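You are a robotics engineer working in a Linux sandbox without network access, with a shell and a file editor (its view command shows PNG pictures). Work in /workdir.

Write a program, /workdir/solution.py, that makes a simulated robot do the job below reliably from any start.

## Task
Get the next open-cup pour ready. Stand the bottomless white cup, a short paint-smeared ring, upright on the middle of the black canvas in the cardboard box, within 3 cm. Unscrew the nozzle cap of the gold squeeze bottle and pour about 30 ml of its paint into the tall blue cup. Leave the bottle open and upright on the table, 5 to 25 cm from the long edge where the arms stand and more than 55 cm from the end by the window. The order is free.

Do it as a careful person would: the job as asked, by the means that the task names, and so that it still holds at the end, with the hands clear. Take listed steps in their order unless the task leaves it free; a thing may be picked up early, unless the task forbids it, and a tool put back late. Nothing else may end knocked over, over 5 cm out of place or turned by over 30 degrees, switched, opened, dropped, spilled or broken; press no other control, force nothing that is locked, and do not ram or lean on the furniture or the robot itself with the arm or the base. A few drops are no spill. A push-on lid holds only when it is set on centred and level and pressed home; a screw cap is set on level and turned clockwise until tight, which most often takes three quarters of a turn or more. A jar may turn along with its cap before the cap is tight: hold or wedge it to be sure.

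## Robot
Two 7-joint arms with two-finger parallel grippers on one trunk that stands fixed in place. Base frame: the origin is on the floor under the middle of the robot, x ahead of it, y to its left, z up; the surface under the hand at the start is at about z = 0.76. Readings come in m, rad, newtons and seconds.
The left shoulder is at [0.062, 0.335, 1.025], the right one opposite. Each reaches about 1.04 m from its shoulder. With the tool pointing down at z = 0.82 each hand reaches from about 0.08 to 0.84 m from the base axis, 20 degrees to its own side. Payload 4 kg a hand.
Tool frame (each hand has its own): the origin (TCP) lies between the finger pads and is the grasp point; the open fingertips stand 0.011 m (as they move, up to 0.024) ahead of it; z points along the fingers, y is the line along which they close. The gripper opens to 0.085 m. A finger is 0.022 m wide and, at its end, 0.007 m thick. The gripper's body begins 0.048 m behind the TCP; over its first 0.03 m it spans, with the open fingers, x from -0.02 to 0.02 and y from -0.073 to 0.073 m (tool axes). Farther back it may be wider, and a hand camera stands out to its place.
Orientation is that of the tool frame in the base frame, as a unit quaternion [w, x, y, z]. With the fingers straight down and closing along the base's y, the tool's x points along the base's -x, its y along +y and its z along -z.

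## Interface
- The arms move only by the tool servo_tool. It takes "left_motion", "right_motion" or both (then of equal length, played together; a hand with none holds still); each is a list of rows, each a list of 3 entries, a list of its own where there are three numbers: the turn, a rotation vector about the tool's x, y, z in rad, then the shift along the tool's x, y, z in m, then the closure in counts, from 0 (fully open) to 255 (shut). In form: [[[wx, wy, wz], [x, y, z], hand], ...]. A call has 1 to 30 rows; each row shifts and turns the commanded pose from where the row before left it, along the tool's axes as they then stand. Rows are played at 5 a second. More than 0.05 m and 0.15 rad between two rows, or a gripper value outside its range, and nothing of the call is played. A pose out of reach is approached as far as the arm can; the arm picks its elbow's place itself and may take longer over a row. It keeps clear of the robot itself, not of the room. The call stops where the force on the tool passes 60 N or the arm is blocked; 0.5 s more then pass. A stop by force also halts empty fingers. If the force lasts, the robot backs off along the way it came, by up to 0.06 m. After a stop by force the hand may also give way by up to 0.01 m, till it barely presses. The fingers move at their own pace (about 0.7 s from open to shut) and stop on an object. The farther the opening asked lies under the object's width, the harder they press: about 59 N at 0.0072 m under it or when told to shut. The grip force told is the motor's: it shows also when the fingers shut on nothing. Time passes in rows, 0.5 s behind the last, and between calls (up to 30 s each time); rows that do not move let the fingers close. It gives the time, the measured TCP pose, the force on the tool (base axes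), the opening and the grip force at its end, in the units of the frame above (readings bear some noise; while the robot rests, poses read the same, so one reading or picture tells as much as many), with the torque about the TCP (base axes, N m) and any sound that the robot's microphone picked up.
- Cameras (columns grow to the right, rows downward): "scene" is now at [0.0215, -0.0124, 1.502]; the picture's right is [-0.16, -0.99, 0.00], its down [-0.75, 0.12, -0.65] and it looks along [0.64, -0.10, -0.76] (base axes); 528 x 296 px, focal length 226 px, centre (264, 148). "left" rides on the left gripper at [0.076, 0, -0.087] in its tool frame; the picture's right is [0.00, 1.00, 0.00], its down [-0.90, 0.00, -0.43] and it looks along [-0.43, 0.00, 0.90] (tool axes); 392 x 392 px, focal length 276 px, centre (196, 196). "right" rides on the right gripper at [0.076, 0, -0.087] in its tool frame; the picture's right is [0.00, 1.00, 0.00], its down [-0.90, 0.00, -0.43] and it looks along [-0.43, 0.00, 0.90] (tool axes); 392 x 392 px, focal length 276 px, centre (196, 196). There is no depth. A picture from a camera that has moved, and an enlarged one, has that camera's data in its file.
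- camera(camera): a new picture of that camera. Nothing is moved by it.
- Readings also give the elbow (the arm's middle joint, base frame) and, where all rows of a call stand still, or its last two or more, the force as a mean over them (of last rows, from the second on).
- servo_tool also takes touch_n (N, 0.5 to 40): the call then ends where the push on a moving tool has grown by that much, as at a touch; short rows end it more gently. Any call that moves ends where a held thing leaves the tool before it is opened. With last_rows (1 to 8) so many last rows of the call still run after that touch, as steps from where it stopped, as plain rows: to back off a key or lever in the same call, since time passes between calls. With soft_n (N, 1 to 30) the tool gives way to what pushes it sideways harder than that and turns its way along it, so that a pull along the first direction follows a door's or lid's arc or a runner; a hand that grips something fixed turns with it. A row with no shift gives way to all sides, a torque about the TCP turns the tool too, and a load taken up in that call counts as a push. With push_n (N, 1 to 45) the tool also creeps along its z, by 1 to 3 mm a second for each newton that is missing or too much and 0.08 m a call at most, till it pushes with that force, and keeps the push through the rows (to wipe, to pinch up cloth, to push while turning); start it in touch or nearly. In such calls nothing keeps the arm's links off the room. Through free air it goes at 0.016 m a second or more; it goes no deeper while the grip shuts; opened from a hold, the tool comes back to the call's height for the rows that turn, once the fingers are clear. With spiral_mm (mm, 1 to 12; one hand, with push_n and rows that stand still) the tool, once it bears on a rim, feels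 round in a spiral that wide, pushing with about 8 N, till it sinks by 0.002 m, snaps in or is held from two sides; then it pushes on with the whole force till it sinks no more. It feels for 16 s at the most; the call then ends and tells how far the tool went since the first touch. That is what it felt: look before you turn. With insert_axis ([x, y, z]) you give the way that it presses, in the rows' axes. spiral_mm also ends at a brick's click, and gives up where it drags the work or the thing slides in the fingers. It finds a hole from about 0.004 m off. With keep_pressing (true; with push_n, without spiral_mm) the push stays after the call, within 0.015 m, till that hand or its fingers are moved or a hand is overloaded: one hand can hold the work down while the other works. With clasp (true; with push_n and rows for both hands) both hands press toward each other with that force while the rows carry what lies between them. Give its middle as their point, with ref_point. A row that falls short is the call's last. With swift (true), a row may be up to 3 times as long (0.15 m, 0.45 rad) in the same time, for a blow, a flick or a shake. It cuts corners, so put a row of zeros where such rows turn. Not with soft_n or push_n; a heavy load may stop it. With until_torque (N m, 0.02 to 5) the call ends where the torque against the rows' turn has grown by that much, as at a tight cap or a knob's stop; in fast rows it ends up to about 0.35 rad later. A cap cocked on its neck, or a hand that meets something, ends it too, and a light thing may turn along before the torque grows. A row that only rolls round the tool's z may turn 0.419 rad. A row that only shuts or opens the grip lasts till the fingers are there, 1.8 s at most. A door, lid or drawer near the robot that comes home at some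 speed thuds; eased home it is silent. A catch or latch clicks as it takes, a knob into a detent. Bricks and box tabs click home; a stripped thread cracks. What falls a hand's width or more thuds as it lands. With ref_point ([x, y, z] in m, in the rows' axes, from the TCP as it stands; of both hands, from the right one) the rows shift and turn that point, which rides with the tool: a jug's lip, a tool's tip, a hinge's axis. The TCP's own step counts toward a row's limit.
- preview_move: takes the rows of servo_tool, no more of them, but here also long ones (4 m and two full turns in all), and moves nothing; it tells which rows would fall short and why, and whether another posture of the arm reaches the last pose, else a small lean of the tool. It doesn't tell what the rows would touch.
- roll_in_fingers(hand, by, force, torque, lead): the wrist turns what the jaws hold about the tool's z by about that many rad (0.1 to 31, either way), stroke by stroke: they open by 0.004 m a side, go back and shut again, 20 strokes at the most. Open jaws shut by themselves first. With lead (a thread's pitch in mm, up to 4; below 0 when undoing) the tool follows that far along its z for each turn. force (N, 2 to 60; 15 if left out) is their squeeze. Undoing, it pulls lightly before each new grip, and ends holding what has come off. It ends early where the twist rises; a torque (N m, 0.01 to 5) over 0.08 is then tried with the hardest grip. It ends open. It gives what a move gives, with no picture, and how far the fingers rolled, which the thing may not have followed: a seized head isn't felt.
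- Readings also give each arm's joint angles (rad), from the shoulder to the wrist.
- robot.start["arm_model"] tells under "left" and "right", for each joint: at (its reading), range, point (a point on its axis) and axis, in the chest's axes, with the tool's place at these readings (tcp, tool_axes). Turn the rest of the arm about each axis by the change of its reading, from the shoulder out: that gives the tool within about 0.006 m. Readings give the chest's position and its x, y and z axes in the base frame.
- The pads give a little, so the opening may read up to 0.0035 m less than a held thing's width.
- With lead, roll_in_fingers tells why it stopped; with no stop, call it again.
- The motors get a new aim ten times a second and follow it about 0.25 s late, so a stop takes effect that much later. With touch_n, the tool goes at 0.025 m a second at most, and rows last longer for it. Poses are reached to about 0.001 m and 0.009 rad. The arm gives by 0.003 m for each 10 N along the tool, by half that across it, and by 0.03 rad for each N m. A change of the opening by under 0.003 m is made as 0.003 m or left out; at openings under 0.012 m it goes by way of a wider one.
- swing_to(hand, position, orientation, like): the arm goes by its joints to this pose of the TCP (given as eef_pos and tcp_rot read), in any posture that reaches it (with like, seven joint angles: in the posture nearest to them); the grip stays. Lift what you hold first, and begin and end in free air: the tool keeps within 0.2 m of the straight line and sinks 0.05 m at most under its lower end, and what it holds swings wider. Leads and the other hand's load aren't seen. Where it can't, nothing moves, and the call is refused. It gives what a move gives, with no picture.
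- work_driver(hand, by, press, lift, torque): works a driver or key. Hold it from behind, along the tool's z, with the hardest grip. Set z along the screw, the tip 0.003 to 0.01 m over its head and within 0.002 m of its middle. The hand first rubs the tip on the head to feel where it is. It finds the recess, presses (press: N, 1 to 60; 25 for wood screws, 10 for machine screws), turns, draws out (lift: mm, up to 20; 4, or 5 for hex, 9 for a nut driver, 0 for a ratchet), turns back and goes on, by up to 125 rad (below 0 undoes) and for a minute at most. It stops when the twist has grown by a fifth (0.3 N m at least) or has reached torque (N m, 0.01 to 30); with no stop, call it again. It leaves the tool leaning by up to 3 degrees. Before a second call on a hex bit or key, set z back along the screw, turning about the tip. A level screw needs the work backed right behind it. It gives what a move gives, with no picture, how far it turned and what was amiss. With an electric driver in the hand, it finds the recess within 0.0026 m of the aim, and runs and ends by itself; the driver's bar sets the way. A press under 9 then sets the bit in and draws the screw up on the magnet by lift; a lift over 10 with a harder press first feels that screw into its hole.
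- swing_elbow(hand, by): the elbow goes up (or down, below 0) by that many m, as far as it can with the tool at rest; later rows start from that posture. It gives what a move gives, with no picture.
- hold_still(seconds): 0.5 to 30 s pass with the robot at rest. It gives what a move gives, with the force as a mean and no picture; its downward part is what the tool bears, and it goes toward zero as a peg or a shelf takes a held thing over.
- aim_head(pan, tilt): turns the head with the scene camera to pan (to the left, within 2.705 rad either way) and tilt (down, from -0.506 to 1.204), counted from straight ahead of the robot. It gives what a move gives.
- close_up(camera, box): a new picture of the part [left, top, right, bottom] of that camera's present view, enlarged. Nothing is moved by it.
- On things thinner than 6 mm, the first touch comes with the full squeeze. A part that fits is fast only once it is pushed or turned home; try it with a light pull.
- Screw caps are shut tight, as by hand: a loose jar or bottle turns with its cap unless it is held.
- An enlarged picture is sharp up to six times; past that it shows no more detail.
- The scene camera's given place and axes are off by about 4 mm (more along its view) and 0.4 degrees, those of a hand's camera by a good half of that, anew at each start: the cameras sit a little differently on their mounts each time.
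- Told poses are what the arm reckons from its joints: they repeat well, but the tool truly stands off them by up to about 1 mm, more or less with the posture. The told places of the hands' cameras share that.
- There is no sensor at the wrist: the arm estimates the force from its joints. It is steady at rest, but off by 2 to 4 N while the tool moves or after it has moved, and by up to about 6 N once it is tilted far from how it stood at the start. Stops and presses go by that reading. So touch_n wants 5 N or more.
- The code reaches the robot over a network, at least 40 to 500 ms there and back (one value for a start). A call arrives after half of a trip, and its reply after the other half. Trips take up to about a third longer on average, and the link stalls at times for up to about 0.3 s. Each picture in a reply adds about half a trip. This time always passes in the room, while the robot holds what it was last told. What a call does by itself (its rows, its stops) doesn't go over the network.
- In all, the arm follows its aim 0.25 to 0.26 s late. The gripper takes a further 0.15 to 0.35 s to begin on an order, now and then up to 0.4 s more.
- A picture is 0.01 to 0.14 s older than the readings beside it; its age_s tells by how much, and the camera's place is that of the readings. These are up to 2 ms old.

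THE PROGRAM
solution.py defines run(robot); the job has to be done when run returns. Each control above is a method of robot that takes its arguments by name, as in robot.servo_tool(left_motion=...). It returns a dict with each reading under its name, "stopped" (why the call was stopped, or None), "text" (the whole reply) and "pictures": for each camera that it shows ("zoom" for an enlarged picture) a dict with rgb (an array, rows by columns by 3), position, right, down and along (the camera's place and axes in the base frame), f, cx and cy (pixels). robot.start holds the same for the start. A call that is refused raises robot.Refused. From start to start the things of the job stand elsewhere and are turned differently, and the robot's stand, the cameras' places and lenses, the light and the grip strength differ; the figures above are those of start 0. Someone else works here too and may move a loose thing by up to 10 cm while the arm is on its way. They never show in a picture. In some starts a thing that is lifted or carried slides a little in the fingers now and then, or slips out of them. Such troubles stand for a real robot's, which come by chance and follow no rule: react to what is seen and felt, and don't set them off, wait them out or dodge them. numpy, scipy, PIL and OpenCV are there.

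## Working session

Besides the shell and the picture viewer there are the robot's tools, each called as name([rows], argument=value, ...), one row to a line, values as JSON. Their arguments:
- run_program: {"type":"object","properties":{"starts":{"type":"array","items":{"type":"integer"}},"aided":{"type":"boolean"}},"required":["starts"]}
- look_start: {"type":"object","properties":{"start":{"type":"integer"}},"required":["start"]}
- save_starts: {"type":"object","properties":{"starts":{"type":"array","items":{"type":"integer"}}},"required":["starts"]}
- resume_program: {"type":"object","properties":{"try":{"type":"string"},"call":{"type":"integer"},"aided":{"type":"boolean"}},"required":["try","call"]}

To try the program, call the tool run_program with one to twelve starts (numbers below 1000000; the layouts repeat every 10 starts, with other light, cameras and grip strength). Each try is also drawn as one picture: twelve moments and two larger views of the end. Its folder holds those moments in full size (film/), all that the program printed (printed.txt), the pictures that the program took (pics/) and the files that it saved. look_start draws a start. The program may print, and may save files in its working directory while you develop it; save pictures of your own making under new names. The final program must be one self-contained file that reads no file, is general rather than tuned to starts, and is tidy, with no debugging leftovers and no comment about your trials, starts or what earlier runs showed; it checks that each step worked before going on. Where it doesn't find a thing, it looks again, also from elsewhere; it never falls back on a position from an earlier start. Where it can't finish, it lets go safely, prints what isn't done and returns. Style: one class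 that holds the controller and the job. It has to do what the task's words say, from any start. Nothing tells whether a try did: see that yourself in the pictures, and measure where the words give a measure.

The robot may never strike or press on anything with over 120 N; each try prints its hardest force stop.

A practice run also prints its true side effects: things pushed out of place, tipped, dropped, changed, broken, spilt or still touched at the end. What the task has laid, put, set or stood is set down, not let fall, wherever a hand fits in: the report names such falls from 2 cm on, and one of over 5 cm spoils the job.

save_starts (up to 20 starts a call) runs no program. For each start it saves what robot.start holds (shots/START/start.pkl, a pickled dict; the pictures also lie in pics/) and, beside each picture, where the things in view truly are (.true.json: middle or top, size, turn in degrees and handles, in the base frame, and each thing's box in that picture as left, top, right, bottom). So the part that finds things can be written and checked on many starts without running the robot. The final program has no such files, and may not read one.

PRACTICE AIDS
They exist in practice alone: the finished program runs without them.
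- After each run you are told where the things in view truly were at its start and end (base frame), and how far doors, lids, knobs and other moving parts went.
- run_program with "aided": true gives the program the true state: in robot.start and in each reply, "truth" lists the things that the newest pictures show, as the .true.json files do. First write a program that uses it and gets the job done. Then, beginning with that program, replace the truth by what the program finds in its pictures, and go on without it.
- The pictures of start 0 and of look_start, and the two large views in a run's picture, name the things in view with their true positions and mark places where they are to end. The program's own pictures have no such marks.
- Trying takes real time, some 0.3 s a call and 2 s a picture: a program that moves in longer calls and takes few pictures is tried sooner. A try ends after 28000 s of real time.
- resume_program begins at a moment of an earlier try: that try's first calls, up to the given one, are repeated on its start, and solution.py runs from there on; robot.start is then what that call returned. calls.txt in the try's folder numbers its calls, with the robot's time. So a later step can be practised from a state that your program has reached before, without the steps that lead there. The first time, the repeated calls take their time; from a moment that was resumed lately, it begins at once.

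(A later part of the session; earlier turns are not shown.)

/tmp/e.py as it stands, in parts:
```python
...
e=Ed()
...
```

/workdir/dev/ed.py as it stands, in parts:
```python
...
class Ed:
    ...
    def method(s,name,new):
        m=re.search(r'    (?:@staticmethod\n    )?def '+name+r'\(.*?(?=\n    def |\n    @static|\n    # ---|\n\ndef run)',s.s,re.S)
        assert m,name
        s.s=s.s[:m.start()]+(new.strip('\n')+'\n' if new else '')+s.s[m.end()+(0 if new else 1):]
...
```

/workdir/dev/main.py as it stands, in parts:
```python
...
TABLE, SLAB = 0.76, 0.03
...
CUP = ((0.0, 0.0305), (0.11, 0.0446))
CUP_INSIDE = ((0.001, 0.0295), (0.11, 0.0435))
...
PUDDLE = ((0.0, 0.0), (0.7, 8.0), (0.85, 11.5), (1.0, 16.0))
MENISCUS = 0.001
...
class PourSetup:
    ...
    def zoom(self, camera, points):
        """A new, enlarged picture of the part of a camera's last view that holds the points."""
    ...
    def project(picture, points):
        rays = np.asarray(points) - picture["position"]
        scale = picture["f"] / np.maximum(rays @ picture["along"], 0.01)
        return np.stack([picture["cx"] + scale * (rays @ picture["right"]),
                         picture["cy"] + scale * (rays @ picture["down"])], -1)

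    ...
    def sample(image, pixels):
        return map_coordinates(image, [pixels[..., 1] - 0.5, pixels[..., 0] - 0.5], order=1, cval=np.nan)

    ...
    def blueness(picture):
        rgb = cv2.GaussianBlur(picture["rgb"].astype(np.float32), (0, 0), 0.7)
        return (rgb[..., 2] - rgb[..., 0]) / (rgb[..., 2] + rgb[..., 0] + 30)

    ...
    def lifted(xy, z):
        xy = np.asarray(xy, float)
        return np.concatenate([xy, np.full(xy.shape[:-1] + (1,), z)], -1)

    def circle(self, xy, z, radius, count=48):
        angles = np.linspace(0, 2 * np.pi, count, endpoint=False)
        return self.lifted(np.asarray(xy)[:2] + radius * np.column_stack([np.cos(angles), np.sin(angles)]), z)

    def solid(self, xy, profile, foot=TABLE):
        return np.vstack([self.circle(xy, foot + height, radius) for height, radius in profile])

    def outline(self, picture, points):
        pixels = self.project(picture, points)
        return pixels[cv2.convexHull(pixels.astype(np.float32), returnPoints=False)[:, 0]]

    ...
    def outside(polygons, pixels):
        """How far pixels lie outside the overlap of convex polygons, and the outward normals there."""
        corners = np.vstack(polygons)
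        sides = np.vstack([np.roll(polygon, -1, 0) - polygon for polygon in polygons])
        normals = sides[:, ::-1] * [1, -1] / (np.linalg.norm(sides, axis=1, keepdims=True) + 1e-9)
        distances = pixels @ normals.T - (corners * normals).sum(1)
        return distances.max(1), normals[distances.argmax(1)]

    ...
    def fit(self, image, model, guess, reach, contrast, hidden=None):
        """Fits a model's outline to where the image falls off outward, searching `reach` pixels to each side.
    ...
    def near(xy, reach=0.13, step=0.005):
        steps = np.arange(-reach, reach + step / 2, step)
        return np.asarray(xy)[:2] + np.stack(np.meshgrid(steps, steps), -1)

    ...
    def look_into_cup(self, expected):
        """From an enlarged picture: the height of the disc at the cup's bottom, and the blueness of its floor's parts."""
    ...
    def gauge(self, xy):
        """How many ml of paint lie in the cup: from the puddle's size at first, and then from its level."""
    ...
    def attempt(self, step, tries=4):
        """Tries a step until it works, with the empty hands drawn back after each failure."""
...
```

```bash
cd /workdir/dev; cat main.py | sed -n 760,1070p; cat wrap.py; cat build.sh fl.sh lg.sh
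```

```text
            self.check_seat()
            if abs(self.slide) > 0.012:
                self.stand_bottle()
                self.regrip()
            return
        self.park("left")
        self.park("right")
        xy = self.survey("bottle")
        self.glance("cup")
        heading = self.plan_bottle(xy)
        aloft, far = self.way_to_bottle(xy, heading)[:2]
        self.grip("right", AROUND_BOTTLE)
        self.move("right", (self.lifted(aloft[0][:2], 1.1), aloft[1]), aloft)
        self.raise_elbow("right")
        self.move("right", far)
        self.move("right", self.way_to_bottle(self.track("right", "bottle", settle=False), heading)[2], step=0.02)
        self.take_bottle(heading)
        self.trim_head(xy - self.pose("right")[0][:2])

    def leave_standing(self):
        """Opens the fingers round the bottle that stands in them and draws them back."""
        xy, heading = self.pose("right")[0][:2], self.heading()
        self.release("right", AROUND_BOTTLE)
        self.move("right", self.beside(xy, heading, 0.06), step=0.015)

    def regrip(self):
        self.leave_standing()
        self.take_bottle(self.heading())

    def way_with_bottle(self, xy, heading, height=0.0):
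        """A free way for the upright bottle to at least this height over a place: low if it can be, or None."""
        start, first = self.pose("right")[0][:2], self.heading()
        options = []
        for lift in {max(0.03, height), max(0.14, height)}:
            ends = self.beside(start, first, 0, lift), self.beside(xy, heading, 0, lift)
            ways = [(0, list(ends))]
            for via in range(45, 140, 15):
                turning = abs(via - first) + abs(via - heading) - abs(heading - first)
                ways.append((turning + 20, [ends[0], self.beside(start, via, 0, lift), self.beside(xy, via, 0, lift), ends[1]]))
            options += [(self.room("right", self.filled(way), BOTTLE_WIDTH), 0.05 * lift + 2e-5 * turning, way)
                        for turning, way in ways]
        return next(iter(self.ranked(options, 0.025)), None)

    def carry_bottle(self, way):
        self.move("right", self.raised("right", TABLE + BOTTLE_GRIP + 0.03), step=0.01)
        self.move("right", way[0], step=0.02)
        self.move("right", *way[1:], step=0.025)
        self.raise_elbow("right")
        self.check_seat()

    def stand_bottle(self, fits=lambda xy: True):
        """Stands the bottle, without letting go, at a near and roomy place of its strip that fits."""
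        self.glance("cup")
        here, first = self.pose("right")[0][:2], self.heading()
        ys = np.arange(max(self.edge_span[0] + 0.6, -0.5), self.edge_span[1] - 0.1, 0.03)
        options = []
        for xy in filter(fits, (self.on_table(depth, y) for depth in (0.09, 0.12, 0.15, 0.18, 0.21) for y in ys)):
            for heading in range(30, 140, 15):
                holding = self.room("right", [self.beside(xy, heading, 0, lift) for lift in (0, 0.135)], BOTTLE_WIDTH)
                leaving = self.room("right", [self.beside(xy, heading, back, lift)
                                              for back, lift in ((0, 0), (0.06, 0), (0.06, 0.2))], AROUND_BOTTLE)
                cost = 0.05 * np.linalg.norm(xy - here) + 3e-5 * abs(heading - first) + 0.05 * abs(self.depth(xy) - 0.15)
                options.append((min(holding, leaving), cost, (xy, heading)))
        for xy, heading in self.ranked(options, 0.035)[:40]:
            way = self.way_with_bottle(xy, heading)
            if way:
                self.carry_bottle(way)
                self.set_down("right", self.beside(xy, heading), max(self.slide, 0.0) + 0.012)
                return
        raise RuntimeError("there is no way to a place for the bottle")

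    def over_cap(self, xy, heading, height):
        """The left hand's pose over a place, fingers down and closing along the heading."""
        options = [(self.lifted(xy, height), self.axes(heading + side, 90)) for side in (90, -90)]
        return min(options, key=lambda pose: abs(self.posture("left", pose)[0][6]))

    def bring_bottle_into_reach(self):
        """Moves the bottle, if need be, to where the left hand gets over its cap."""
        def in_reach(xy):
            return self.posture("left", self.over_cap(xy, 90, TABLE + 0.22))[2] < 0.712

        position = self.pose("right")[0]
        if not in_reach(position[:2]) or position[2] > TABLE + BOTTLE_GRIP + 0.005 or self.depth(position) > self.wall - 0.07:
            self.stand_bottle(in_reach)
            self.regrip()

    def unscrew(self):
        xy, heading = self.pose("right")[0][:2], self.heading()
        hover = self.over_cap(xy, heading, TABLE + 0.22)
        self.swing("left", (np.array([0.36, 0.15, 1.08]), hover[1]))
        self.move("left", (self.lifted(xy + 0.06 * (SHOULDER["left"][:2] - xy), TABLE + 0.25), hover[1]), hover)
        self.grip("left", AROUND_CAP)
        if self.play("left", [self.over_cap(xy, heading, TABLE + CAP_FOOT + CAP_GRIP)], step=0.01, touch_n=10):
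            raise RuntimeError("the fingers met the cap from above")
        if abs(self.grip("left", CAP_WIDTH - 0.003) - CAP_WIDTH) > 0.004 or self.state["left_grip_force"] < 3:
            raise RuntimeError("the fingers missed the cap")
        for _ in range(3):
            reply = self.call("roll_in_fingers", hand="left", by=-12, force=30, torque=1.5, lead=-3)
            self.closure["left"] = 255 if reply["left_opening"] < CAP_WIDTH + 0.002 else 120
            if "come off" in reply["text"]:
                break
        else:
            raise RuntimeError("the cap did not come off")
        self.held["left"] = "cap", self.state["left_opening"]
        self.move("left", self.raised("left", TABLE + 0.215), step=0.01)

    def put_aside(self):
        """Stands what the left hand holds on a free place of the table."""
        if not self.held["left"]:
            return
        thing = self.held["left"][0]
        grip, opening, aloft = (CAP_GRIP, AROUND_CAP, 0.215) if thing == "cap" else (RING_GRIP, OPEN, 0.34)
        if thing == "ring":
            self.lift_clear("left")
        position, axes = self.pose("left")
        self.glance("cup")
        right = self.body("right", self.pose("right"), BOTTLE_WIDTH)
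        options = []
        for depth in np.arange(0.06, self.wall - 0.05, 0.04):
            for y in np.arange(-0.2, self.edge_span[1] - 0.1, 0.04):
                xy = self.on_table(depth, y)
                poses = [(self.lifted(xy, TABLE + height), axes) for height in (grip, 0.1, aloft)]
                options.append((self.room("left", poses, opening, other=right), 0.03 * np.linalg.norm(xy - position[:2]), poses))
        down, _, over = self.choose(options, f"put the {thing} down", 0.06)
        self.move("left", over)
        self.set_down("left", down)
        self.release("left", opening)
        self.move("left", over)

    def open_bottle(self):
        self.hold_bottle()
        if self.capped and not self.held["left"]:
            self.bring_bottle_into_reach()
            self.unscrew()
        self.put_aside()
        self.check_seat()
        if self.capped:
            raise RuntimeError("the cap is still on the bottle")

    def leave_bottle(self):
        self.hold_bottle()
        self.park("left")
        self.stand_bottle()
        self.leave_standing()
        if not 0.065 < self.depth(self.track("right", "bottle")) < 0.235:
            raise RuntimeError("the bottle stands outside its strip")

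    # -------------------------------------------------------------- the pour

    def tilted(self, plan, tilt):
        """The right hand's pose with the bottle tilted over the cup; at no tilt it waits beside it."""
        xy, heading, sign = plan
        axes = self.axes(heading, 0, sign * tilt)
        forward = sign * self.axes(heading)[:, 1]
        tilts = (0, 25, 50, 60, 70, 80, 90)
        short = np.interp(tilt, tilts, (0.105, 0.05, 0.004, 0.004, 0.004, 0.004, 0.004))
        height = np.interp(tilt, tilts, (0.185, 0.145, 0.095, 0.08, 0.06, 0.042, 0.03))
        lip = self.lifted(xy, TABLE + CUP[1][0] + height) - short * forward
        return lip - axes @ (self.mouth + [0, sign * (NECK - 0.001), 0]), axes

    def watching(self, bearing, lift=0.0):
        """The left hand's pose with its camera looking down into the cup from a bearing."""
        axes = self.axes(bearing + 180, 55)
        outward = self.axes(bearing)[:, 2]
        return self.lifted(self.places["cup"], TABLE + 0.39 + lift) + 0.115 * outward - axes @ CAMERA, axes

    def plan_pour(self):
        """The right hand's heading, the side to which it rolls, and the bearing from which the left one watches."""
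        options = []
        for heading in range(30, 155, 10):
            for sign in (1, -1):
                poses = [self.tilted((self.places["cup"], heading, sign), tilt) for tilt in (0, 25, 50, 70, 90, 115)]
                margin = self.room("right", poses, BOTTLE_WIDTH, skip=["cup"])
                if margin > 0:
                    right = np.vstack([self.body("right", pose, BOTTLE_WIDTH) for pose in poses])
                    for bearing in (heading, heading - sign * 30, heading - sign * 60):
                        watch = self.room("left", [self.watching(bearing, lift) for lift in (0, 0.1)], skip=["cup"], other=right)
                        cost = abs(heading - 90) * 5e-5 + abs(bearing - heading) * 3e-5
                        options.append((min(margin, 2 * watch), cost, (heading, sign, bearing)))
        for heading, sign, bearing in self.ranked(options):
            waiting = self.tilted((self.places["cup"], heading, sign), 0)[0]
            way = self.way_with_bottle(waiting[:2], heading, waiting[2] - TABLE - BOTTLE_GRIP)
            if way:
                return heading, sign, bearing, way
        raise RuntimeError("there is no room to pour")

    def tilt_to(self, plan, tilt):
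        """Rolls the bottle from its present tilt to another, along the way that keeps it clear of the cup."""
        now = math.degrees(math.acos(np.clip(self.pose("right")[1][2, 0], -1, 1)))
        stops = sorted((stop for stop in (25, 50, 70, 90) if min(now, tilt) + 3 < stop < max(now, tilt) - 3), reverse=tilt < now)
        self.move("right", *(self.tilted(plan, stop) for stop in [*stops, tilt]), turn=0.14)

    def stream(self, plan, tilt):
        """Steers the tilt for a slow, even flow until the dose is about in; returns the last tilt."""
        readings = []
        for _ in range(120):
            self.tilt_to(plan, tilt)
            self.poured = self.gauge(plan[0])
            readings.append((self.state["clock"], self.poured))
            rate = max(0.0, np.polyfit(*zip(*readings[-3:]), 1)[0]) if len(readings) > 1 else 0.0
            self.say("    flow", round(tilt, 1), round(self.poured, 1), round(rate, 2), self.last_share)  # DEV
            if self.poured + 0.5 + 1.8 * rate > DOSE or tilt > FULL_TILT:
                break
            wanted = np.clip((DOSE - self.poured) / 5, 1.0, 2.2)
            tilt += 2.5 if self.poured < 0.3 else np.clip(wanted - rate, -4, 1.2)
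        return tilt

    def meter(self, plan):
        """Pours until the settled level in the cup shows the dose."""
        if self.empty is None:
            level, tints = self.look_into_cup(plan[0])
            if level is None:
                raise RuntimeError("the floor of the cup is not seen")
            self.empty = level, np.median(tints)
            self.say("    empty", self.empty, self.last_share)  # DEV
        tilt = DRY_TILT + 10
        for _ in range(4):
            if self.poured > DOSE - 3:
                return
            tilt = self.stream(plan, tilt)
            self.tilt_to(plan, DRY_TILT + 10)
            self.call("hold_still", seconds=2.5)
            self.poured = self.gauge(plan[0])
            self.say("    settled", round(self.poured, 1), self.last_share)  # DEV
        if self.poured <= DOSE - 3:
            raise RuntimeError(f"only {self.poured:.0f} ml have come out")

    def pour(self):
        if self.poured > DOSE - 3:
            return
        self.hold_bottle()
        self.glance("cup")
        heading, sign, bearing, way = self.plan_pour()
        self.lift_clear("left")
        self.swing("left", self.watching(bearing, 0.1))
        self.track("left", "cup", settle=False)
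        self.carry_bottle(way)
        self.move("left", self.watching(bearing))
        plan = self.track("left", "cup"), heading, sign
        try:
            self.move("right", self.tilted(plan, 0))
            self.tilt_to(plan, DRY_TILT)
            self.check_seat()
            if abs(self.slide) > 0.012:
                raise RuntimeError("the bottle has slid in the fingers")
            self.meter(plan)
        finally:
            if self.held["right"]:
                self.tilt_to(plan, 0)

    # --------------------------------------------------------------- the job

    def get_ready(self):
        self.park("right")
        self.park("left")
        for pan, tilt in ((0.0, 0.92), (-0.2, 0.8), (0.2, 1.05)):
            self.aim_head(pan, tilt)
            if self.find_table(self.look("scene")):
                break
        else:
            raise RuntimeError("the table and the box were not found")
        self.survey("cup")
        self.survey("bottle")

    def let_go(self):
        """Feels down with whatever a hand still holds until it stands, and opens that hand."""
        for hand in SIDE:
            if self.held[hand]:
                position, axes = self.pose(hand)
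                self.play(hand, [(self.lifted(position[:2], TABLE + 0.02), axes)], step=0.004, touch_n=6)
                self.release(hand, OPEN)
            self.park(hand)

    def attempt(self, step, tries=4):
        """Tries a step until it works, with the empty hands drawn back after each failure."""
        for _ in range(tries):
            try:
                step()
                return True
            except RuntimeError as trouble:
                print(f"{step.__name__}: {trouble}")
                self.say("TROUBLE", trouble), self.look("scene"), self.look("left"), self.look("right")  # DEV
            for hand in SIDE:
                with suppress(RuntimeError):
                    self.park(hand)
        return False

    def run(self):
        if not self.attempt(self.get_ready):
            print("Not done: the whole job.")
            return
        undone = []
        if not self.attempt(self.place_ring):
            undone.append("standing the ring on the canvas")
            self.attempt(self.put_aside)
        if not self.attempt(self.open_bottle):
            undone += ["opening the bottle", "pouring"]
        elif not self.attempt(self.pour):
            undone.append("pouring")
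        if not self.attempt(self.leave_bottle):
            undone.append("leaving the bottle in its place")
        if not self.attempt(self.let_go):
            undone.append("drawing the hands clear")
        print(f"The blue cup holds about {self.poured:.0f} ml.")
        print("Not done: " + "; ".join(undone) + "." if undone else "The job is done.")


def run(robot):
    PourSetup(robot).run()


import pickle, traceback, time
np.set_printoptions(precision=4, suppress=True, linewidth=220)
NAMES = {'ring': 'bottomless plastic cup', 'cup': 'blue rinsing cup', 'bottle': 'gold paint bottle', 'cap': 'gold paint bottle nozzle cap', 'canvas': 'wet black canvas'}


class Dev(PourSetup):
    n = 0
    truth = {}
    log = None

    def say(self, *a):
        if self.log is None: Dev.log = open('log.txt', 'w')
        print(*a, file=self.log, flush=True)

    def call(self, control, **k):
        who = [f.name for f in traceback.extract_stack()[:-1] if f.name not in ('call', 'run', 'play', '<module>', 'attempt', '_run_code', '_run_module_as_main')][-3:]
        self.n += 1
        try:
            r = super().call(control, **k)
        except RuntimeError as e:
            self.say(self.n, who, 'REFUSED', e); raise
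        self.rel = ''
        for t in r.get('truth') or []:
            old = self.truth.get(t['name'])
            if t['name'] == NAMES['ring'] and self.held['left'] and self.held['left'][0] == 'ring':
                p, ax = self.pose('left'); rel = 1000 * ax.T @ (np.array(t['centre']) - p); self.rel = 'REL %.0f %.0f %.0f' % tuple(rel)
            elif old and t['name'] in NAMES.values() and (np.linalg.norm(np.subtract(old['centre'], t['centre'])) > 0.003 or abs(old['tilt'] - t['tilt']) > 2):
                self.say('      MOVED', t['name'], old['centre'], '->', t['centre'], 'tilt', t['tilt'])
            self.truth[t['name']] = t
        hand = k.get('hand') or ('left' if 'left_motion' in k else 'right' if 'right_motion' in k else None)
        head = f"{self.n} {self.state['clock']} {'>'.join(who)} {control}"
        if hand:
            s = self.state
            self.say(head, hand, s[hand + '_eef_pos'], 'q', np.round(s[hand + '_joint angles'], 2), 'el', s[hand + '_elbow'][2], 'F', s[hand + '_force'], 'op', s[hand + '_opening'], s[hand + '_grip_force'], self.rel, (r['stopped'] or '')[:150], r['text'][-110:].replace('\n', '|') if control == 'roll_in_fingers' else '')
        else:
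            self.say(head, k)
        for line in r.get('text', '').split('\n'):
            if 'thud' in line or 'sound' in line or 'heard' in line: self.say('      SOUND', line[:200])
        for c, p in r.get('pictures', {}).items():
            p = dict(p); p['rgb'] = cv2.imencode('.png', p['rgb'][:, :, ::-1])[1]
            pickle.dump({'pic': p, 'who': who, 'cam': k.get('camera'), 'zoom': c == 'zoom', 's': {a: b for a, b in self.state.items() if a not in ('pictures', 'text')}, 'truth': dict(self.truth), 'places': dict(self.places)}, open(f'p{self.n:03d}.pkl', 'wb'))
        return r

    def true(self, thing):
        t = self.truth.get(NAMES[thing]); return None if t is None else np.array(t['centre'])

    def spot(self, picture, thing, grid, *a, **k):
        xy = super().spot(picture, thing, grid, *a, **k); t = self.true(thing)
        self.say('    spot', thing, xy, getattr(self, 'last_share', ''), 'err', None if xy is None or t is None else (xy - t[:2]) * 1000, 'true', t)
        return xy

    def choose(self, options, what, *a):
        c = super().choose(options, what, *a)
        self.say('    choose', what, [(round(o[0], 3), round(o[1], 3)) for o in options if o[2] is c][:1], c if not what.startswith('put the') else c[0][0], 'of', sum(o[0] > 0.003 for o in options))
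        return c

    def plan_pour(self):
        c = super().plan_pour(); self.say('    pour plan', c[:3]); return c

    def check_seat(self):
        try: super().check_seat()
        finally: self.say('    seat', np.array(self.last_share), self.capped)

    def find_table(self, p):
        r = super().find_table(p); self.say('    table', r, round(self.edge or 0, 3), self.edge_slope and round(self.edge_slope, 3), np.array(self.edge_span), self.wall); return r

    def find_canvas(self, p, g, reach):
        xy = super().find_canvas(p, g, reach); t = self.true('canvas')
        self.say('    canvas', xy, np.array(self.last_share), 'err', None if xy is None or t is None else (xy - t[:2]) * 1000); return xy

    def stream(self, plan, tilt):
        if MODE == 'dry':
            self.gauge = lambda xy: 30.0
            return tilt
        return super().stream(plan, tilt)

    def dump(self):
        xy = self.survey('cup'); self.places.pop('cap', None); self.places.pop('ring', None)
        hand, h = max(((hand, SIDE[hand] * -h) for hand in SIDE for h in range(10, 160, 5)), key=lambda o: self.room(o[0], self.filled(self.way_to_bottle(xy, o[1])), OPEN, skip=['cup']))
        aloft, far = self.way_to_bottle(xy, h)[:2]
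        self.grip(hand, OPEN)
        self.swing(hand, (self.lifted(aloft[0][:2], 1.1), aloft[1]))
        self.play(hand, [aloft, self.beside(xy, h, 0.13, -0.02)])
        xy = self.true('cup')[:2]
        self.play(hand, [self.beside(xy, h, 0.08, -0.02), self.beside(xy, h, 0, -0.02)], step=0.015)
        self.grip(hand, 0.068)
        self.play(hand, [self.beside(xy, h, 0, 0.08)])
        sign = max((1, -1), key=lambda s: self.room(hand, [(self.beside(xy, h, 0, 0.08)[0], self.axes(h, 0, s * 150))], OPEN, skip=['cup']))
        self.play(hand, [(self.beside(xy, h, 0, 0.08)[0], self.axes(h, 0, sign * t)) for t in (70, 150)], turn=0.14)
        self.call('hold_still', seconds=7)
        self.look('scene')


def run(robot):
    d = Dev(robot)
    try:
        if MODE == 'ring':
            d.attempt(d.get_ready); print(d.attempt(d.place_ring)); return
        if MODE == 'dump': d.place_ring = lambda: d.survey('ring')
        d.run()
        if MODE == 'dump': d.dump()
    except Exception:
        d.say(traceback.format_exc()); print(traceback.format_exc()[-600:])
#!/bin/bash
cd /workdir/dev; (cat main.py wrap.py; echo "MODE = '$1'") > ../solution.py; python -c "import ast;ast.parse(open('../solution.py').read())"
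#!/bin/bash
grep "flow\|settled\|empty\|pour plan\|TROUBLE\|stream>tilt_to\|meter>tilt_to" /workdir/runs/$1/log.txt | sed -e 's/np.float[0-9]*//g; s/array//g; s/  */ /g' | awk '/tilt_to/{t=$2; next} {print t, $0}' | tr -d '()[],' | cut -c1-120
#!/bin/bash
grep -v "camera {\|close_up {" /workdir/runs/$1/log.txt | sed -e 's/np.float64//g; s/servo_tool//; s/  */ /g; s/the force on the tool changed by as much as you asked.*/TOUCH/' | cut -c1-${4:-215} | sed -n "${2:-1},${3:-400}p"
```

```bash
cd /workdir/dev; ls ../runs | tail -12; for r in 015_start51 015_start56 014_start42; do echo == $r; ./fl.sh $r; done
```

```text
013_start44
013_start45
014_start40
014_start42
014_start43
014_start48
015_start51
015_start54
015_start55
015_start56
015_start57
015_start59
== 015_start51
  pour plan 100 1 100
  empty 0.6249657652990354 0.25938112  0.1  -0.81 44.39 0.91 760.55 29.53 -0.03 1.0
143.9  flow 60 0.0 0.0  0.07 -0.66 44.37 0.86 760.72 29.49 -0.05 1.0
144.8  flow 62.5 0.0 0.0  0.07 -0.72 44.4 0.8 760.42 29.56 -0.06 1.0
145.7  flow 65.0 0.0 0.0  0.08 -0.73 44.41 0.79 760.55 29.53 -0.08 1.0
146.6  flow 67.5 0.0 0.0  0.08 -0.72 44.4 0.79 760.6  29.51 -0.06 1.0
147.5  flow 70.0 0.0 0.0  0.09 -0.68 44.39 0.78 760.64 29.5  -0.07 1.0
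148.3  flow 72.5 0.0 0.0  0.1  -0.67 44.39 0.79 760.77 29.47 -0.05 1.0
149.2  flow 75.0 0.0 0.0  0.09 -0.76 44.4 0.78 760.6  29.5  -0.04 1.0
150.1  flow 77.5 0.0 0.0  0.07 -0.76 44.39 0.79 760.61 29.51 -0.07 1.0
151.0  flow 80.0 0.0 0.0  0.06 -0.72 44.41 0.78 760.6  29.51 -0.05 1.0
151.9  flow 82.5 0.0 0.0  0.07 -0.73 44.4 0.78 760.61 29.5  -0.06 1.0
152.8  flow 85.0 0.0 0.0  0.11 -0.69 44.38 0.76 760.61 29.51 -0.04 1.0
153.7  flow 87.5 0.0 0.0  0.06 -0.72 44.41 0.75 760.54 29.53 -0.06 1.0
154.6  flow 90.0 0.0 0.0  0.09 -0.72 44.42 0.78 760.61 29.49 -0.07 1.0
155.5  flow 92.5 0.0 0.0  0.06 -0.72 44.39 0.75 760.67 29.49 -0.06 1.0
156.4  flow 95.0 2.5 1.4  0.12 -0.82 44.39 0.75 760.67 29.5  -0.05 0.98
157.3  flow 95.8 7.3 4.08  0.11 -0.74 44.4 0.75 760.83 29.42 -0.1  0.95
158.2  flow 93.9 11.1 4.78  0.1  -0.73 44.4 0.76 758.55 30.71 0.99 0.85
159.1  flow 91.3 14.8 4.17  0.08 -0.73 44.39 0.76 762.61 30.15 1.09 0.74
160.1  flow 89.4 15.1 2.08  0.11 -0.73 44.41 0.75 765.42 29.76 0.99 0.72
161.0  flow 89.5 16.8 1.03  0.1  -0.74 44.41 0.75 767.75 29.41 0.92 0.73
161.9  flow 90.7 17.9 1.55  0.09 -0.73 44.41 0.75 767.96 29.47 1.03 0.8
162.8  flow 91.3 17.9 0.62  0.1  -0.69 44.37 0.76 768.09 29.43 1.03 0.82
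163.8  flow 92.5 18.1 0.08  0.08 -0.74 44.41 0.78 768.16 29.42 1.02 0.8
165.0  flow 93.7 16.6 0.0  0.11 -0.71 44.39 0.79 767.16 29.6  0.87 0.74
165.9  flow 94.9 18.2 0.0  0.12 -0.73 44.39 0.78 767.88 29.53 0.77 0.82
166.9  flow 96.1 20.2 1.93  0.09 -0.69 44.39 0.75 767.88 29.8  0.6  0.84
167.8  flow 96.1 22.7 2.41  0.11 -0.72 44.4 0.76 766.63 30.61 0.22 1.0
168.7  flow 95.2 28.0 4.34  0.09 -0.7  44.39 0.75 768.74 30.48 0.19 1.0
170.7  settled 28.5  0.09 -0.7  44.39 0.84 768.71 30.55 0.11 1.0
== 015_start56
  pour plan 90 -1 90
  empty 0.6259385499813827 0.18598327  0.26 -0.92 44.33 0.95 761.55 29.46 -0.14 1.0
139.2  flow 60 0.0 0.0  0.18 -0.87 44.31 0.79 761.68 29.46 -0.2  1.0
140.5  flow 62.5 0.0 0.0  0.15 -0.87 44.32 0.8 761.54 29.5  -0.21 1.0
141.7  flow 65.0 0.0 0.0  0.17 -0.89 44.31 0.79 761.69 29.46 -0.23 1.0
142.9  flow 67.5 0.0 0.0  0.17 -0.86 44.3 0.78 761.61 29.47 -0.23 1.0
144.2  flow 70.0 0.0 0.0  0.13 -0.84 44.29 0.78 761.76 29.44 -0.25 1.0
145.4  flow 72.5 0.0 0.0  0.16 -0.86 44.3 0.78 761.9  29.42 -0.25 1.0
146.7  flow 75.0 0.0 0.0  0.15 -0.88 44.3 0.76 761.59 29.48 -0.25 1.0
147.9  flow 77.5 0.0 0.0  0.16 -0.84 44.29 0.76 761.78 29.44 -0.24 1.0
149.2  flow 80.0 0.0 0.0  0.17 -0.85 44.3 0.76 761.76 29.44 -0.23 1.0
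150.6  flow 82.5 0.0 0.0  0.16 -0.87 44.3 0.76 761.72 29.46 -0.24 1.0
152.0  flow 85.0 0.0 0.0  0.16 -0.88 44.3 0.74 761.7  29.46 -0.26 1.0
153.3  flow 87.5 0.0 0.0  0.14 -0.85 44.29 0.76 761.59 29.48 -0.24 1.0
154.5  flow 90.0 0.0 0.0  0.12 -0.86 44.29 0.74 761.8  29.44 -0.3  1.0
155.7  flow 92.5 0.0 0.0  0.15 -0.88 44.3 0.75 761.64 29.47 -0.24 1.0
157.0  flow 95.0 6.8 2.75  0.17 -0.87 44.29 0.75 761.81 29.36 -0.11 0.88
158.2  flow 94.5 14.5 5.79  0.18 -0.85 44.3 0.74 760.52 30.54 -1.32 0.73
159.5  flow 90.9 15.9 3.61  0.15 -0.82 44.29 0.71 768.85 29.22 -1.14 0.75
160.8  flow 89.5 18.5 1.53  0.17 -0.85 44.29 0.76 768.85 29.55 -0.67 1.0
162.1  flow 90.1 22.0 2.36  0.11 -0.83 44.29 0.74 769.76 29.66 -0.34 0.95
163.3  flow 89.4 22.1 1.45  0.15 -0.84 44.28 0.76 769.55 29.74 -0.33 1.0
164.6  flow 89.5 22.0 0.0  0.16 -0.84 44.3 0.79 769.56 29.73 -0.32 0.95
165.9  flow 90.7 22.0 0.0  0.13 -0.85 44.29 0.75 769.56 29.73 -0.32 0.98
167.2  flow 91.9 22.1 0.04  0.14 -0.83 44.29 0.74 769.75 29.68 -0.34 1.0
168.4  flow 93.1 22.1 0.06  0.12 -0.84 44.29 0.72 769.77 29.67 -0.35 0.98
169.7  flow 94.3 19.6 0.0  0.1  -0.81 44.28 0.75 768.11 29.98 -0.33 1.0
171.0  flow 95.5 19.7 0.0  0.13 -0.85 44.29 0.74 766.65 30.55 -0.19 0.98
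172.3  flow 96.7 23.6 1.55  0.11 -0.83 44.28 0.72 768.07 30.52 -0.22 1.0
173.5  flow 96.4 28.8 3.62  0.11 -0.83 44.28 0.74 769.12 30.78 -0.4  0.91
175.8  settled 36.5  0.2  -0.85 44.32 0.8 771.24 30.92 -0.27 1.0
== 014_start42
  pour plan 90 -1 90
  empty 0.7614068314563034 0.27024418 -0.13 -0.71 43.89 0.81 761.41 29.21 0.01 1.0
132.0  flow 60 0.0 0.0 -0.13 -0.76 43.91 0.8 761.51 29.2  -0.05 1.0
133.0  flow 64 0.0 0.0 -0.13 -0.72 43.89 0.79 761.37 29.23 -0.04 1.0
133.9  flow 68 0.0 0.0 -0.18 -0.71 43.89 0.79 761.53 29.2  -0.06 1.0
134.8  flow 72 0.0 0.0 -0.15 -0.74 43.89 0.8 761.22 29.26 -0.02 1.0
135.7  flow 76 0.0 0.0 -0.2  -0.73 43.88 0.79 761.4  29.23 -0.03 1.0
136.7  flow 78.0 0.0 0.0 -0.18 -0.72 43.88 0.79 761.3  29.24 -0.07 1.0
137.6  flow 80.0 0.0 0.0 -0.16 -0.73 43.89 0.79 761.37 29.23 -0.05 1.0
138.5  flow 82.0 0.0 0.0 -0.18 -0.74 43.89 0.76 761.22 29.26 -0.05 1.0
139.5  flow 84.0 0.0 0.0 -0.17 -0.75 43.89 0.78 761.36 29.23 -0.05 1.0
140.4  flow 86.0 0.0 0.0 -0.21 -0.82 43.88 0.76 761.38 29.2  -0.04 1.0
141.3  flow 88.0 0.0 0.0 -0.2  -0.69 43.89 0.78 761.45 29.22 -0.05 1.0
142.2  flow 90.0 0.0 0.0 -0.19 -0.75 43.89 0.8 761.45 29.2  -0.05 1.0
143.2  flow 92.0 0.0 0.0 -0.17 -0.76 43.87 0.8 761.12 29.28 -0.08 1.0
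144.1  flow 94.0 0.0 0.0 -0.19 -0.74 43.89 0.8 761.48 29.21 -0.05 1.0
145.1  flow 96.0 2.7 1.46 -0.18 -0.74 43.88 0.79 761.41 29.2  -0.03 1.0
146.0  flow 96.9 4.9 2.59 -0.16 -0.75 43.89 0.79 759.26 29.94 -0.39 0.9
147.1  flow 96.4 8.7 3.0 -0.25 -0.75 43.88 0.8 759.16 30.19 -0.77 0.78
148.1  flow 95.5 10.4 2.65 -0.15 -0.76 43.89 0.79 760.04 30.31 -1.09 0.63
149.0  flow 94.9 11.1 1.29 -0.18 -0.75 43.87 0.79 763.24 29.85 -1.1  0.7
150.0  flow 96.0 11.8 0.7 -0.2  -0.73 43.88 0.79 767.83 29.04 -1.03 0.7
151.1  flow 97.8 12.3 0.53 -0.19 -0.79 43.89 0.79 768.59 28.92 -1.  0.82
152.0  flow 99.8 24.4 6.09 -0.18 -0.75 43.89 0.78 770.  28.96 -1.01 0.84
154.2  settled 20.8 -0.16 -0.73 43.9 0.81 768.77 30.2  0.06 1.0
159.3  flow 99.8 20.8 0.0 -0.18 -0.74 43.89 0.78 768.78 30.21 0.03 1.0
160.3  flow 101.8 21.1 0.27 -0.16 -0.75 43.89 0.8 768.88 30.36 -0.03 0.98
161.2  flow 103.8 26.5 2.92 -0.2  -0.74 43.88 0.78 770.71 30.41 -0.05 0.95
162.1  flow 101.5 28.1 3.88 -0.15 -0.76 43.89 0.79 771.25 30.7  -0.04 1.0
164.2  settled 32.6 -0.14 -0.75 43.9 0.81 772.77 30.51 0.01 1.0
```

```bash
cd /workdir/dev; cp main.py main_v4.py; ./e <<'E'
e.method('look_into_cup', '''    def look_into_cup(self, expected):
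        """From an enlarged picture: the height and radius of the disc at the cup's bottom, and its floor's tints."""
        def rim(values):
            return [self.outline(picture, self.circle(values[:2], TABLE + CUP[1][0], values[2], 96))]

        def disc(values):
            return [self.outline(picture, self.circle(xy + values[2] * picture["right"][:2], values[0], values[1], 96))]

        def hidden(pixels):
            return self.outside(rim([*xy, CUP[1][1] - 0.004]), pixels)[0] > 0

        picture = self.zoom("left", self.solid(expected, ((0, 0.035), (0.11, 0.052))))
        image = self.blueness(picture)
        (*xy, radius), share = self.fit(image, rim, (*expected, CUP[1][1]), 14, 0.05)
        if share < 0.5 or np.linalg.norm(xy - expected) > 0.005:
            raise RuntimeError("the cup is no longer where it was")
        self.last_share = np.round(1000 * (xy - expected), 2), round(1000 * radius, 2), round(float(share), 2)  # DEV
        fits = [self.fit(-image, disc, (TABLE + height, np.interp(height, *zip(*CUP_INSIDE)), 0), 12, 0.04, hidden)
                for height in (0.002, 0.012)]
        values, share = max(fits, key=lambda found: found[1])
        self.last_share += np.round(1000 * values, 2), round(float(share), 2)  # DEV
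        floor = self.near(xy, CUP_INSIDE[0][1], 0.002).reshape(-1, 2)
        floor = floor[np.linalg.norm(floor - xy, axis=1) < CUP_INSIDE[0][1] - 0.002]
        floor = self.project(picture, self.lifted(floor, (values if self.empty is None else self.empty)[0]))
        return values[:2] if share > 0.3 else None, self.sample(image, floor[~hidden(floor)])
''')
e.method('gauge', '''    def gauge(self, xy):
        """How many ml of paint lie in the cup: from the puddle's size at first, and then from its level."""
        disc, tints = self.look_into_cup(xy)
        covered = np.mean(tints < self.empty[2] - 0.09)
        puddle = np.interp(covered, *zip(*PUDDLE))
        if covered < 0.9 or disc is None:
            return puddle
        rise, growth = disc - self.empty[:2]
        slant, taper = WATCH[0] / WATCH[1], np.polyfit(*zip(*CUP_INSIDE), 1)[0]
        depth = min(rise, (slant * rise + growth) / (slant + taper))  # a puddle short of the wall seems too high
        radius = np.interp(CUP_INSIDE[0][0] + depth / 2, *zip(*CUP_INSIDE))
        return max(puddle, 1e6 * math.pi * radius ** 2 * (depth - MENISCUS))
''')
e.rep('''MENISCUS = 0.001
''', '''MENISCUS = 0.0007
WATCH = (0.115, 0.39)  # how far beside the cup's foot and over it the watching camera stands
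''')
e.rep('''self.lifted(self.places["cup"], TABLE + 0.39 + lift) + 0.115 * outward''', '''self.lifted(self.places["cup"], TABLE + WATCH[1] + lift) + WATCH[0] * outward''')
e.rep('''            level, tints = self.look_into_cup(plan[0])
            if level is None:
                raise RuntimeError("the floor of the cup is not seen")
            self.empty = level, np.median(tints)
''', '''            disc, tints = self.look_into_cup(plan[0])
            if disc is None:
                raise RuntimeError("the floor of the cup is not seen")
            self.empty = np.r_[disc, np.median(tints)]
''')
e.rep('def attempt(self, step, tries=4)', 'def attempt(self, step, tries=6)')
E
sed -i 's/self.grip(hand, 0.068)/self.grip(hand, 0.069)/' wrap.py
./build.sh dump; grep -n "empty" main.py
```

```text
61:        self.empty = None
212:        """Takes an empty hand to its own side, out of the head camera's way."""
616:        floor = self.project(picture, self.lifted(floor, (values if self.empty is None else self.empty)[0]))
622:        covered = np.mean(tints < self.empty[2] - 0.09)
626:        rise, growth = disc - self.empty[:2]
967:        if self.empty is None:
971:            self.empty = np.r_[disc, np.median(tints)]
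972:            self.say("    empty", self.empty, self.last_share)  # DEV
1032:        """Tries a step until it works, with the empty hands drawn back after each failure."""
```

run_program(starts=[60,61,62,63,65,68], aided=true)

```text
start 60: the program ran to its end; ended at 238 s after 140 calls; force stops 0; side effects: rinse cup was pushed out of place; picture: runs/016_start60/film.png
truly, at the start (base frame, m): bottomless plastic cup middle [0.386, 0.329, 0.779], turned -85.0 degrees; wet black canvas middle [0.918, 0.047, 0.827], turned -48.0 degrees; gold paint bottle middle [0.437, -0.163, 0.839], turned 24.0 degrees; blue rinsing cup middle [0.44, 0.029, 0.815], turned -139.0 degrees; table front edge top [0.405, -0.15, 0.76], turned -90.0 degrees; gold paint bottle nozzle cap middle [0.437, -0.163, 0.928], turned 24.0 degrees
truly, at the end (base frame, m): bottomless plastic cup middle [0.387, 0.326, 0.779], turned -84.0 degrees; wet black canvas middle [0.918, 0.047, 0.827], turned -48.0 degrees; gold paint bottle middle [0.425, -0.081, 0.839], turned 45.0 degrees; blue rinsing cup middle [0.497, 0.026, 0.815], turned -150.0 degrees; table front edge top [0.405, -0.15, 0.76], turned -90.0 degrees; gold paint bottle nozzle cap middle [0.38, 0.14, 0.783], turned -26.0 degrees; black paint bottle nozzle cap middle [0.7, -0.502, 0.978], turned -105.0 degrees; black paint bottle middle [0.7, -0.502, 0.864], turned -105.0 degrees; white mixing cup middle [0.65, -0.61, 0.808], turned -90.0 degrees
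The blue cup holds about 28 ml.
The job is done.

start 61: the program ran to its end; ended at 256 s after 148 calls; force stops 0; side effects: rinse cup tipped; spilled 26 ml or g; rinse cup was pushed out of place; rinse cup is still touched; something was spilt; picture: runs/016_start61/film.png
truly, at the start (base frame, m): bottomless plastic cup middle [0.442, 0.029, 0.779], turned 128.0 degrees; wet black canvas middle [0.917, -0.053, 0.827], turned -48.0 degrees; gold paint bottle middle [0.447, -0.452, 0.839], turned 21.0 degrees; blue rinsing cup middle [0.371, -0.135, 0.815], turned 165.0 degrees; table front edge top [0.405, -0.25, 0.76], turned -90.0 degrees; gold paint bottle nozzle cap middle [0.447, -0.452, 0.928], turned 21.0 degrees
truly, at the end (base frame, m): bottomless plastic cup middle [0.442, 0.029, 0.779], turned 128.0 degrees; wet black canvas middle [0.917, -0.053, 0.827], turned -48.0 degrees; gold paint bottle middle [0.428, -0.233, 0.839], turned 44.0 degrees; blue rinsing cup middle [0.373, -0.137, 0.918], turned 15.0 degrees; table front edge top [0.405, -0.25, 0.76], turned -90.0 degrees; gold paint bottle nozzle cap middle [0.314, 0.119, 0.783], turned -39.0 degrees; black paint bottle nozzle cap middle [0.7, -0.609, 0.978], turned -105.0 degrees; black paint bottle middle [0.7, -0.609, 0.864], turned -105.0 degrees
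The blue cup holds about 29 ml.
The job is done.

start 62: the program ran to its end; ended at 210 s after 146 calls; force stops 0; side effects: rinse cup tipped; spilled 28 ml or g; rinse cup was pushed out of place; rinse cup is still touched; something was spilt; picture: runs/016_start62/film.png
truly, at the start (base frame, m): bottomless plastic cup middle [0.467, 0.422, 0.779], turned -177.0 degrees; wet black canvas middle [0.917, -0.003, 0.827], turned -48.0 degrees; gold paint bottle middle [0.458, -0.101, 0.839], turned 74.0 degrees; blue rinsing cup middle [0.322, 0.12, 0.815], turned -85.0 degrees; table front edge top [0.405, -0.2, 0.76], turned -90.0 degrees; gold paint bottle nozzle cap middle [0.458, -0.101, 0.928], turned 74.0 degrees; black paint bottle nozzle cap middle [0.7, -0.457, 0.978], turned -105.0 degrees
truly, at the end (base frame, m): bottomless plastic cup middle [0.467, 0.422, 0.779], turned -177.0 degrees; wet black canvas middle [0.917, -0.003, 0.827], turned -48.0 degrees; gold paint bottle middle [0.458, 0.089, 0.839], turned 70.0 degrees; blue rinsing cup middle [0.323, 0.118, 0.916], turned -94.0 degrees; table front edge top [0.405, -0.2, 0.76], turned -90.0 degrees; gold paint bottle nozzle cap middle [0.418, 0.279, 0.783], turned 28.0 degrees; black paint bottle nozzle cap middle [0.7, -0.457, 0.978], turned -105.0 degrees; black paint bottle middle [0.7, -0.457, 0.864], turned -105.0 degrees
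The blue cup holds about 28 ml.
The job is done.

start 63: the program ran to its end; ended at 271 s after 141 calls; force stops 1, the hardest at 68 N; side effects: rinse cup was pushed out of place; picture: runs/016_start63/film.png
truly, at the start (base frame, m): bottomless plastic cup middle [0.384, 0.336, 0.779], turned 76.0 degrees; wet black canvas middle [0.918, 0.047, 0.827], turned -48.0 degrees; gold paint bottle middle [0.362, -0.232, 0.839], turned 98.0 degrees; blue rinsing cup middle [0.388, 0.067, 0.815], turned 172.0 degrees; table front edge top [0.405, -0.15, 0.76], turned -90.0 degrees; gold paint bottle nozzle cap middle [0.362, -0.232, 0.928], turned 98.0 degrees
truly, at the end (base frame, m): bottomless plastic cup middle [0.382, 0.326, 0.779], turned 79.0 degrees; wet black canvas middle [0.918, 0.047, 0.827], turned -48.0 degrees; gold paint bottle middle [0.452, -0.05, 0.839], turned 107.0 degrees; blue rinsing cup middle [0.446, 0.053, 0.815], turned 157.0 degrees; table front edge top [0.405, -0.15, 0.76], turned -90.0 degrees; gold paint bottle nozzle cap middle [0.332, -0.119, 0.783], turned 28.0 degrees; black paint bottle nozzle cap middle [0.661, -0.45, 0.978], turned -105.0 degrees; black paint bottle middle [0.661, -0.45, 0.864], turned -105.0 degrees; white mixing cup middle [0.65, -0.61, 0.808], turned -90.0 degrees
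The blue cup holds about 29 ml.
The job is done.

start 65: the program ran to its end; ended at 236 s after 149 calls; force stops 0; side effects: rinse cup tipped; spilled 25 ml or g; rinse cup was pushed out of place; rinse cup is still touched; something was spilt; picture: runs/016_start65/film.png
truly, at the start (base frame, m): bottomless plastic cup middle [0.288, 0.269, 0.779], turned -170.0 degrees; wet black canvas middle [0.867, -0.053, 0.827], turned -48.0 degrees; gold paint bottle middle [0.413, -0.493, 0.839], turned 146.0 degrees; blue rinsing cup middle [0.359, -0.11, 0.815], turned -48.0 degrees; table front edge top [0.355, -0.25, 0.76], turned -90.0 degrees; gold paint bottle nozzle cap middle [0.413, -0.493, 0.928], turned 146.0 degrees; black paint bottle nozzle cap middle [0.692, -0.55, 0.978], turned -105.0 degrees; black paint bottle middle [0.692, -0.55, 0.864], turned -105.0 degrees
truly, at the end (base frame, m): bottomless plastic cup middle [0.286, 0.267, 0.779], turned -172.0 degrees; wet black canvas middle [0.867, -0.053, 0.827], turned -48.0 degrees; gold paint bottle middle [0.374, -0.235, 0.839], turned 165.0 degrees; blue rinsing cup middle [0.358, -0.117, 0.911], turned -133.0 degrees; table front edge top [0.355, -0.25, 0.76], turned -90.0 degrees; gold paint bottle nozzle cap middle [0.365, -0.065, 0.783], turned 89.0 degrees; black paint bottle nozzle cap middle [0.692, -0.55, 0.978], turned -105.0 degrees; black paint bottle middle [0.692, -0.55, 0.864], turned -105.0 degrees
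The blue cup holds about 29 ml.
The job is done.

start 68: the program ran to its end; ended at 264 s after 138 calls; force stops 0; side effects: rinse cup tipped; spilled 33 ml or g; rinse cup was pushed out of place; rinse cup is still touched; something was spilt; picture: runs/016_start68/film.png
truly, at the start (base frame, m): bottomless plastic cup middle [0.406, 0.308, 0.779], turned 42.0 degrees; wet black canvas middle [0.867, -0.003, 0.827], turned -48.0 degrees; gold paint bottle middle [0.356, -0.217, 0.839], turned 89.0 degrees; blue rinsing cup middle [0.315, -0.016, 0.815], turned 110.0 degrees; table front edge top [0.355, -0.2, 0.76], turned -90.0 degrees; gold paint bottle nozzle cap middle [0.356, -0.217, 0.928], turned 89.0 degrees; black paint bottle nozzle cap middle [0.65, -0.531, 0.978], turned -105.0 degrees; black paint bottle middle [0.65, -0.531, 0.864], turned -105.0 degrees
truly, at the end (base frame, m): bottomless plastic cup middle [0.419, 0.297, 0.779], turned 49.0 degrees; wet black canvas middle [0.867, -0.003, 0.827], turned -48.0 degrees; gold paint bottle middle [0.377, -0.132, 0.839], turned 104.0 degrees; blue rinsing cup middle [0.318, -0.022, 0.92], turned 62.0 degrees; table front edge top [0.355, -0.2, 0.76], turned -90.0 degrees; gold paint bottle nozzle cap middle [0.355, 0.028, 0.783], turned 22.0 degrees; black paint bottle nozzle cap middle [0.65, -0.531, 0.978], turned -105.0 degrees; black paint bottle middle [0.65, -0.531, 0.864], turned -105.0 degrees; white mixing cup middle [0.6, -0.66, 0.808], turned -90.0 degrees
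The blue cup holds about 35 ml.
The job is done.
```

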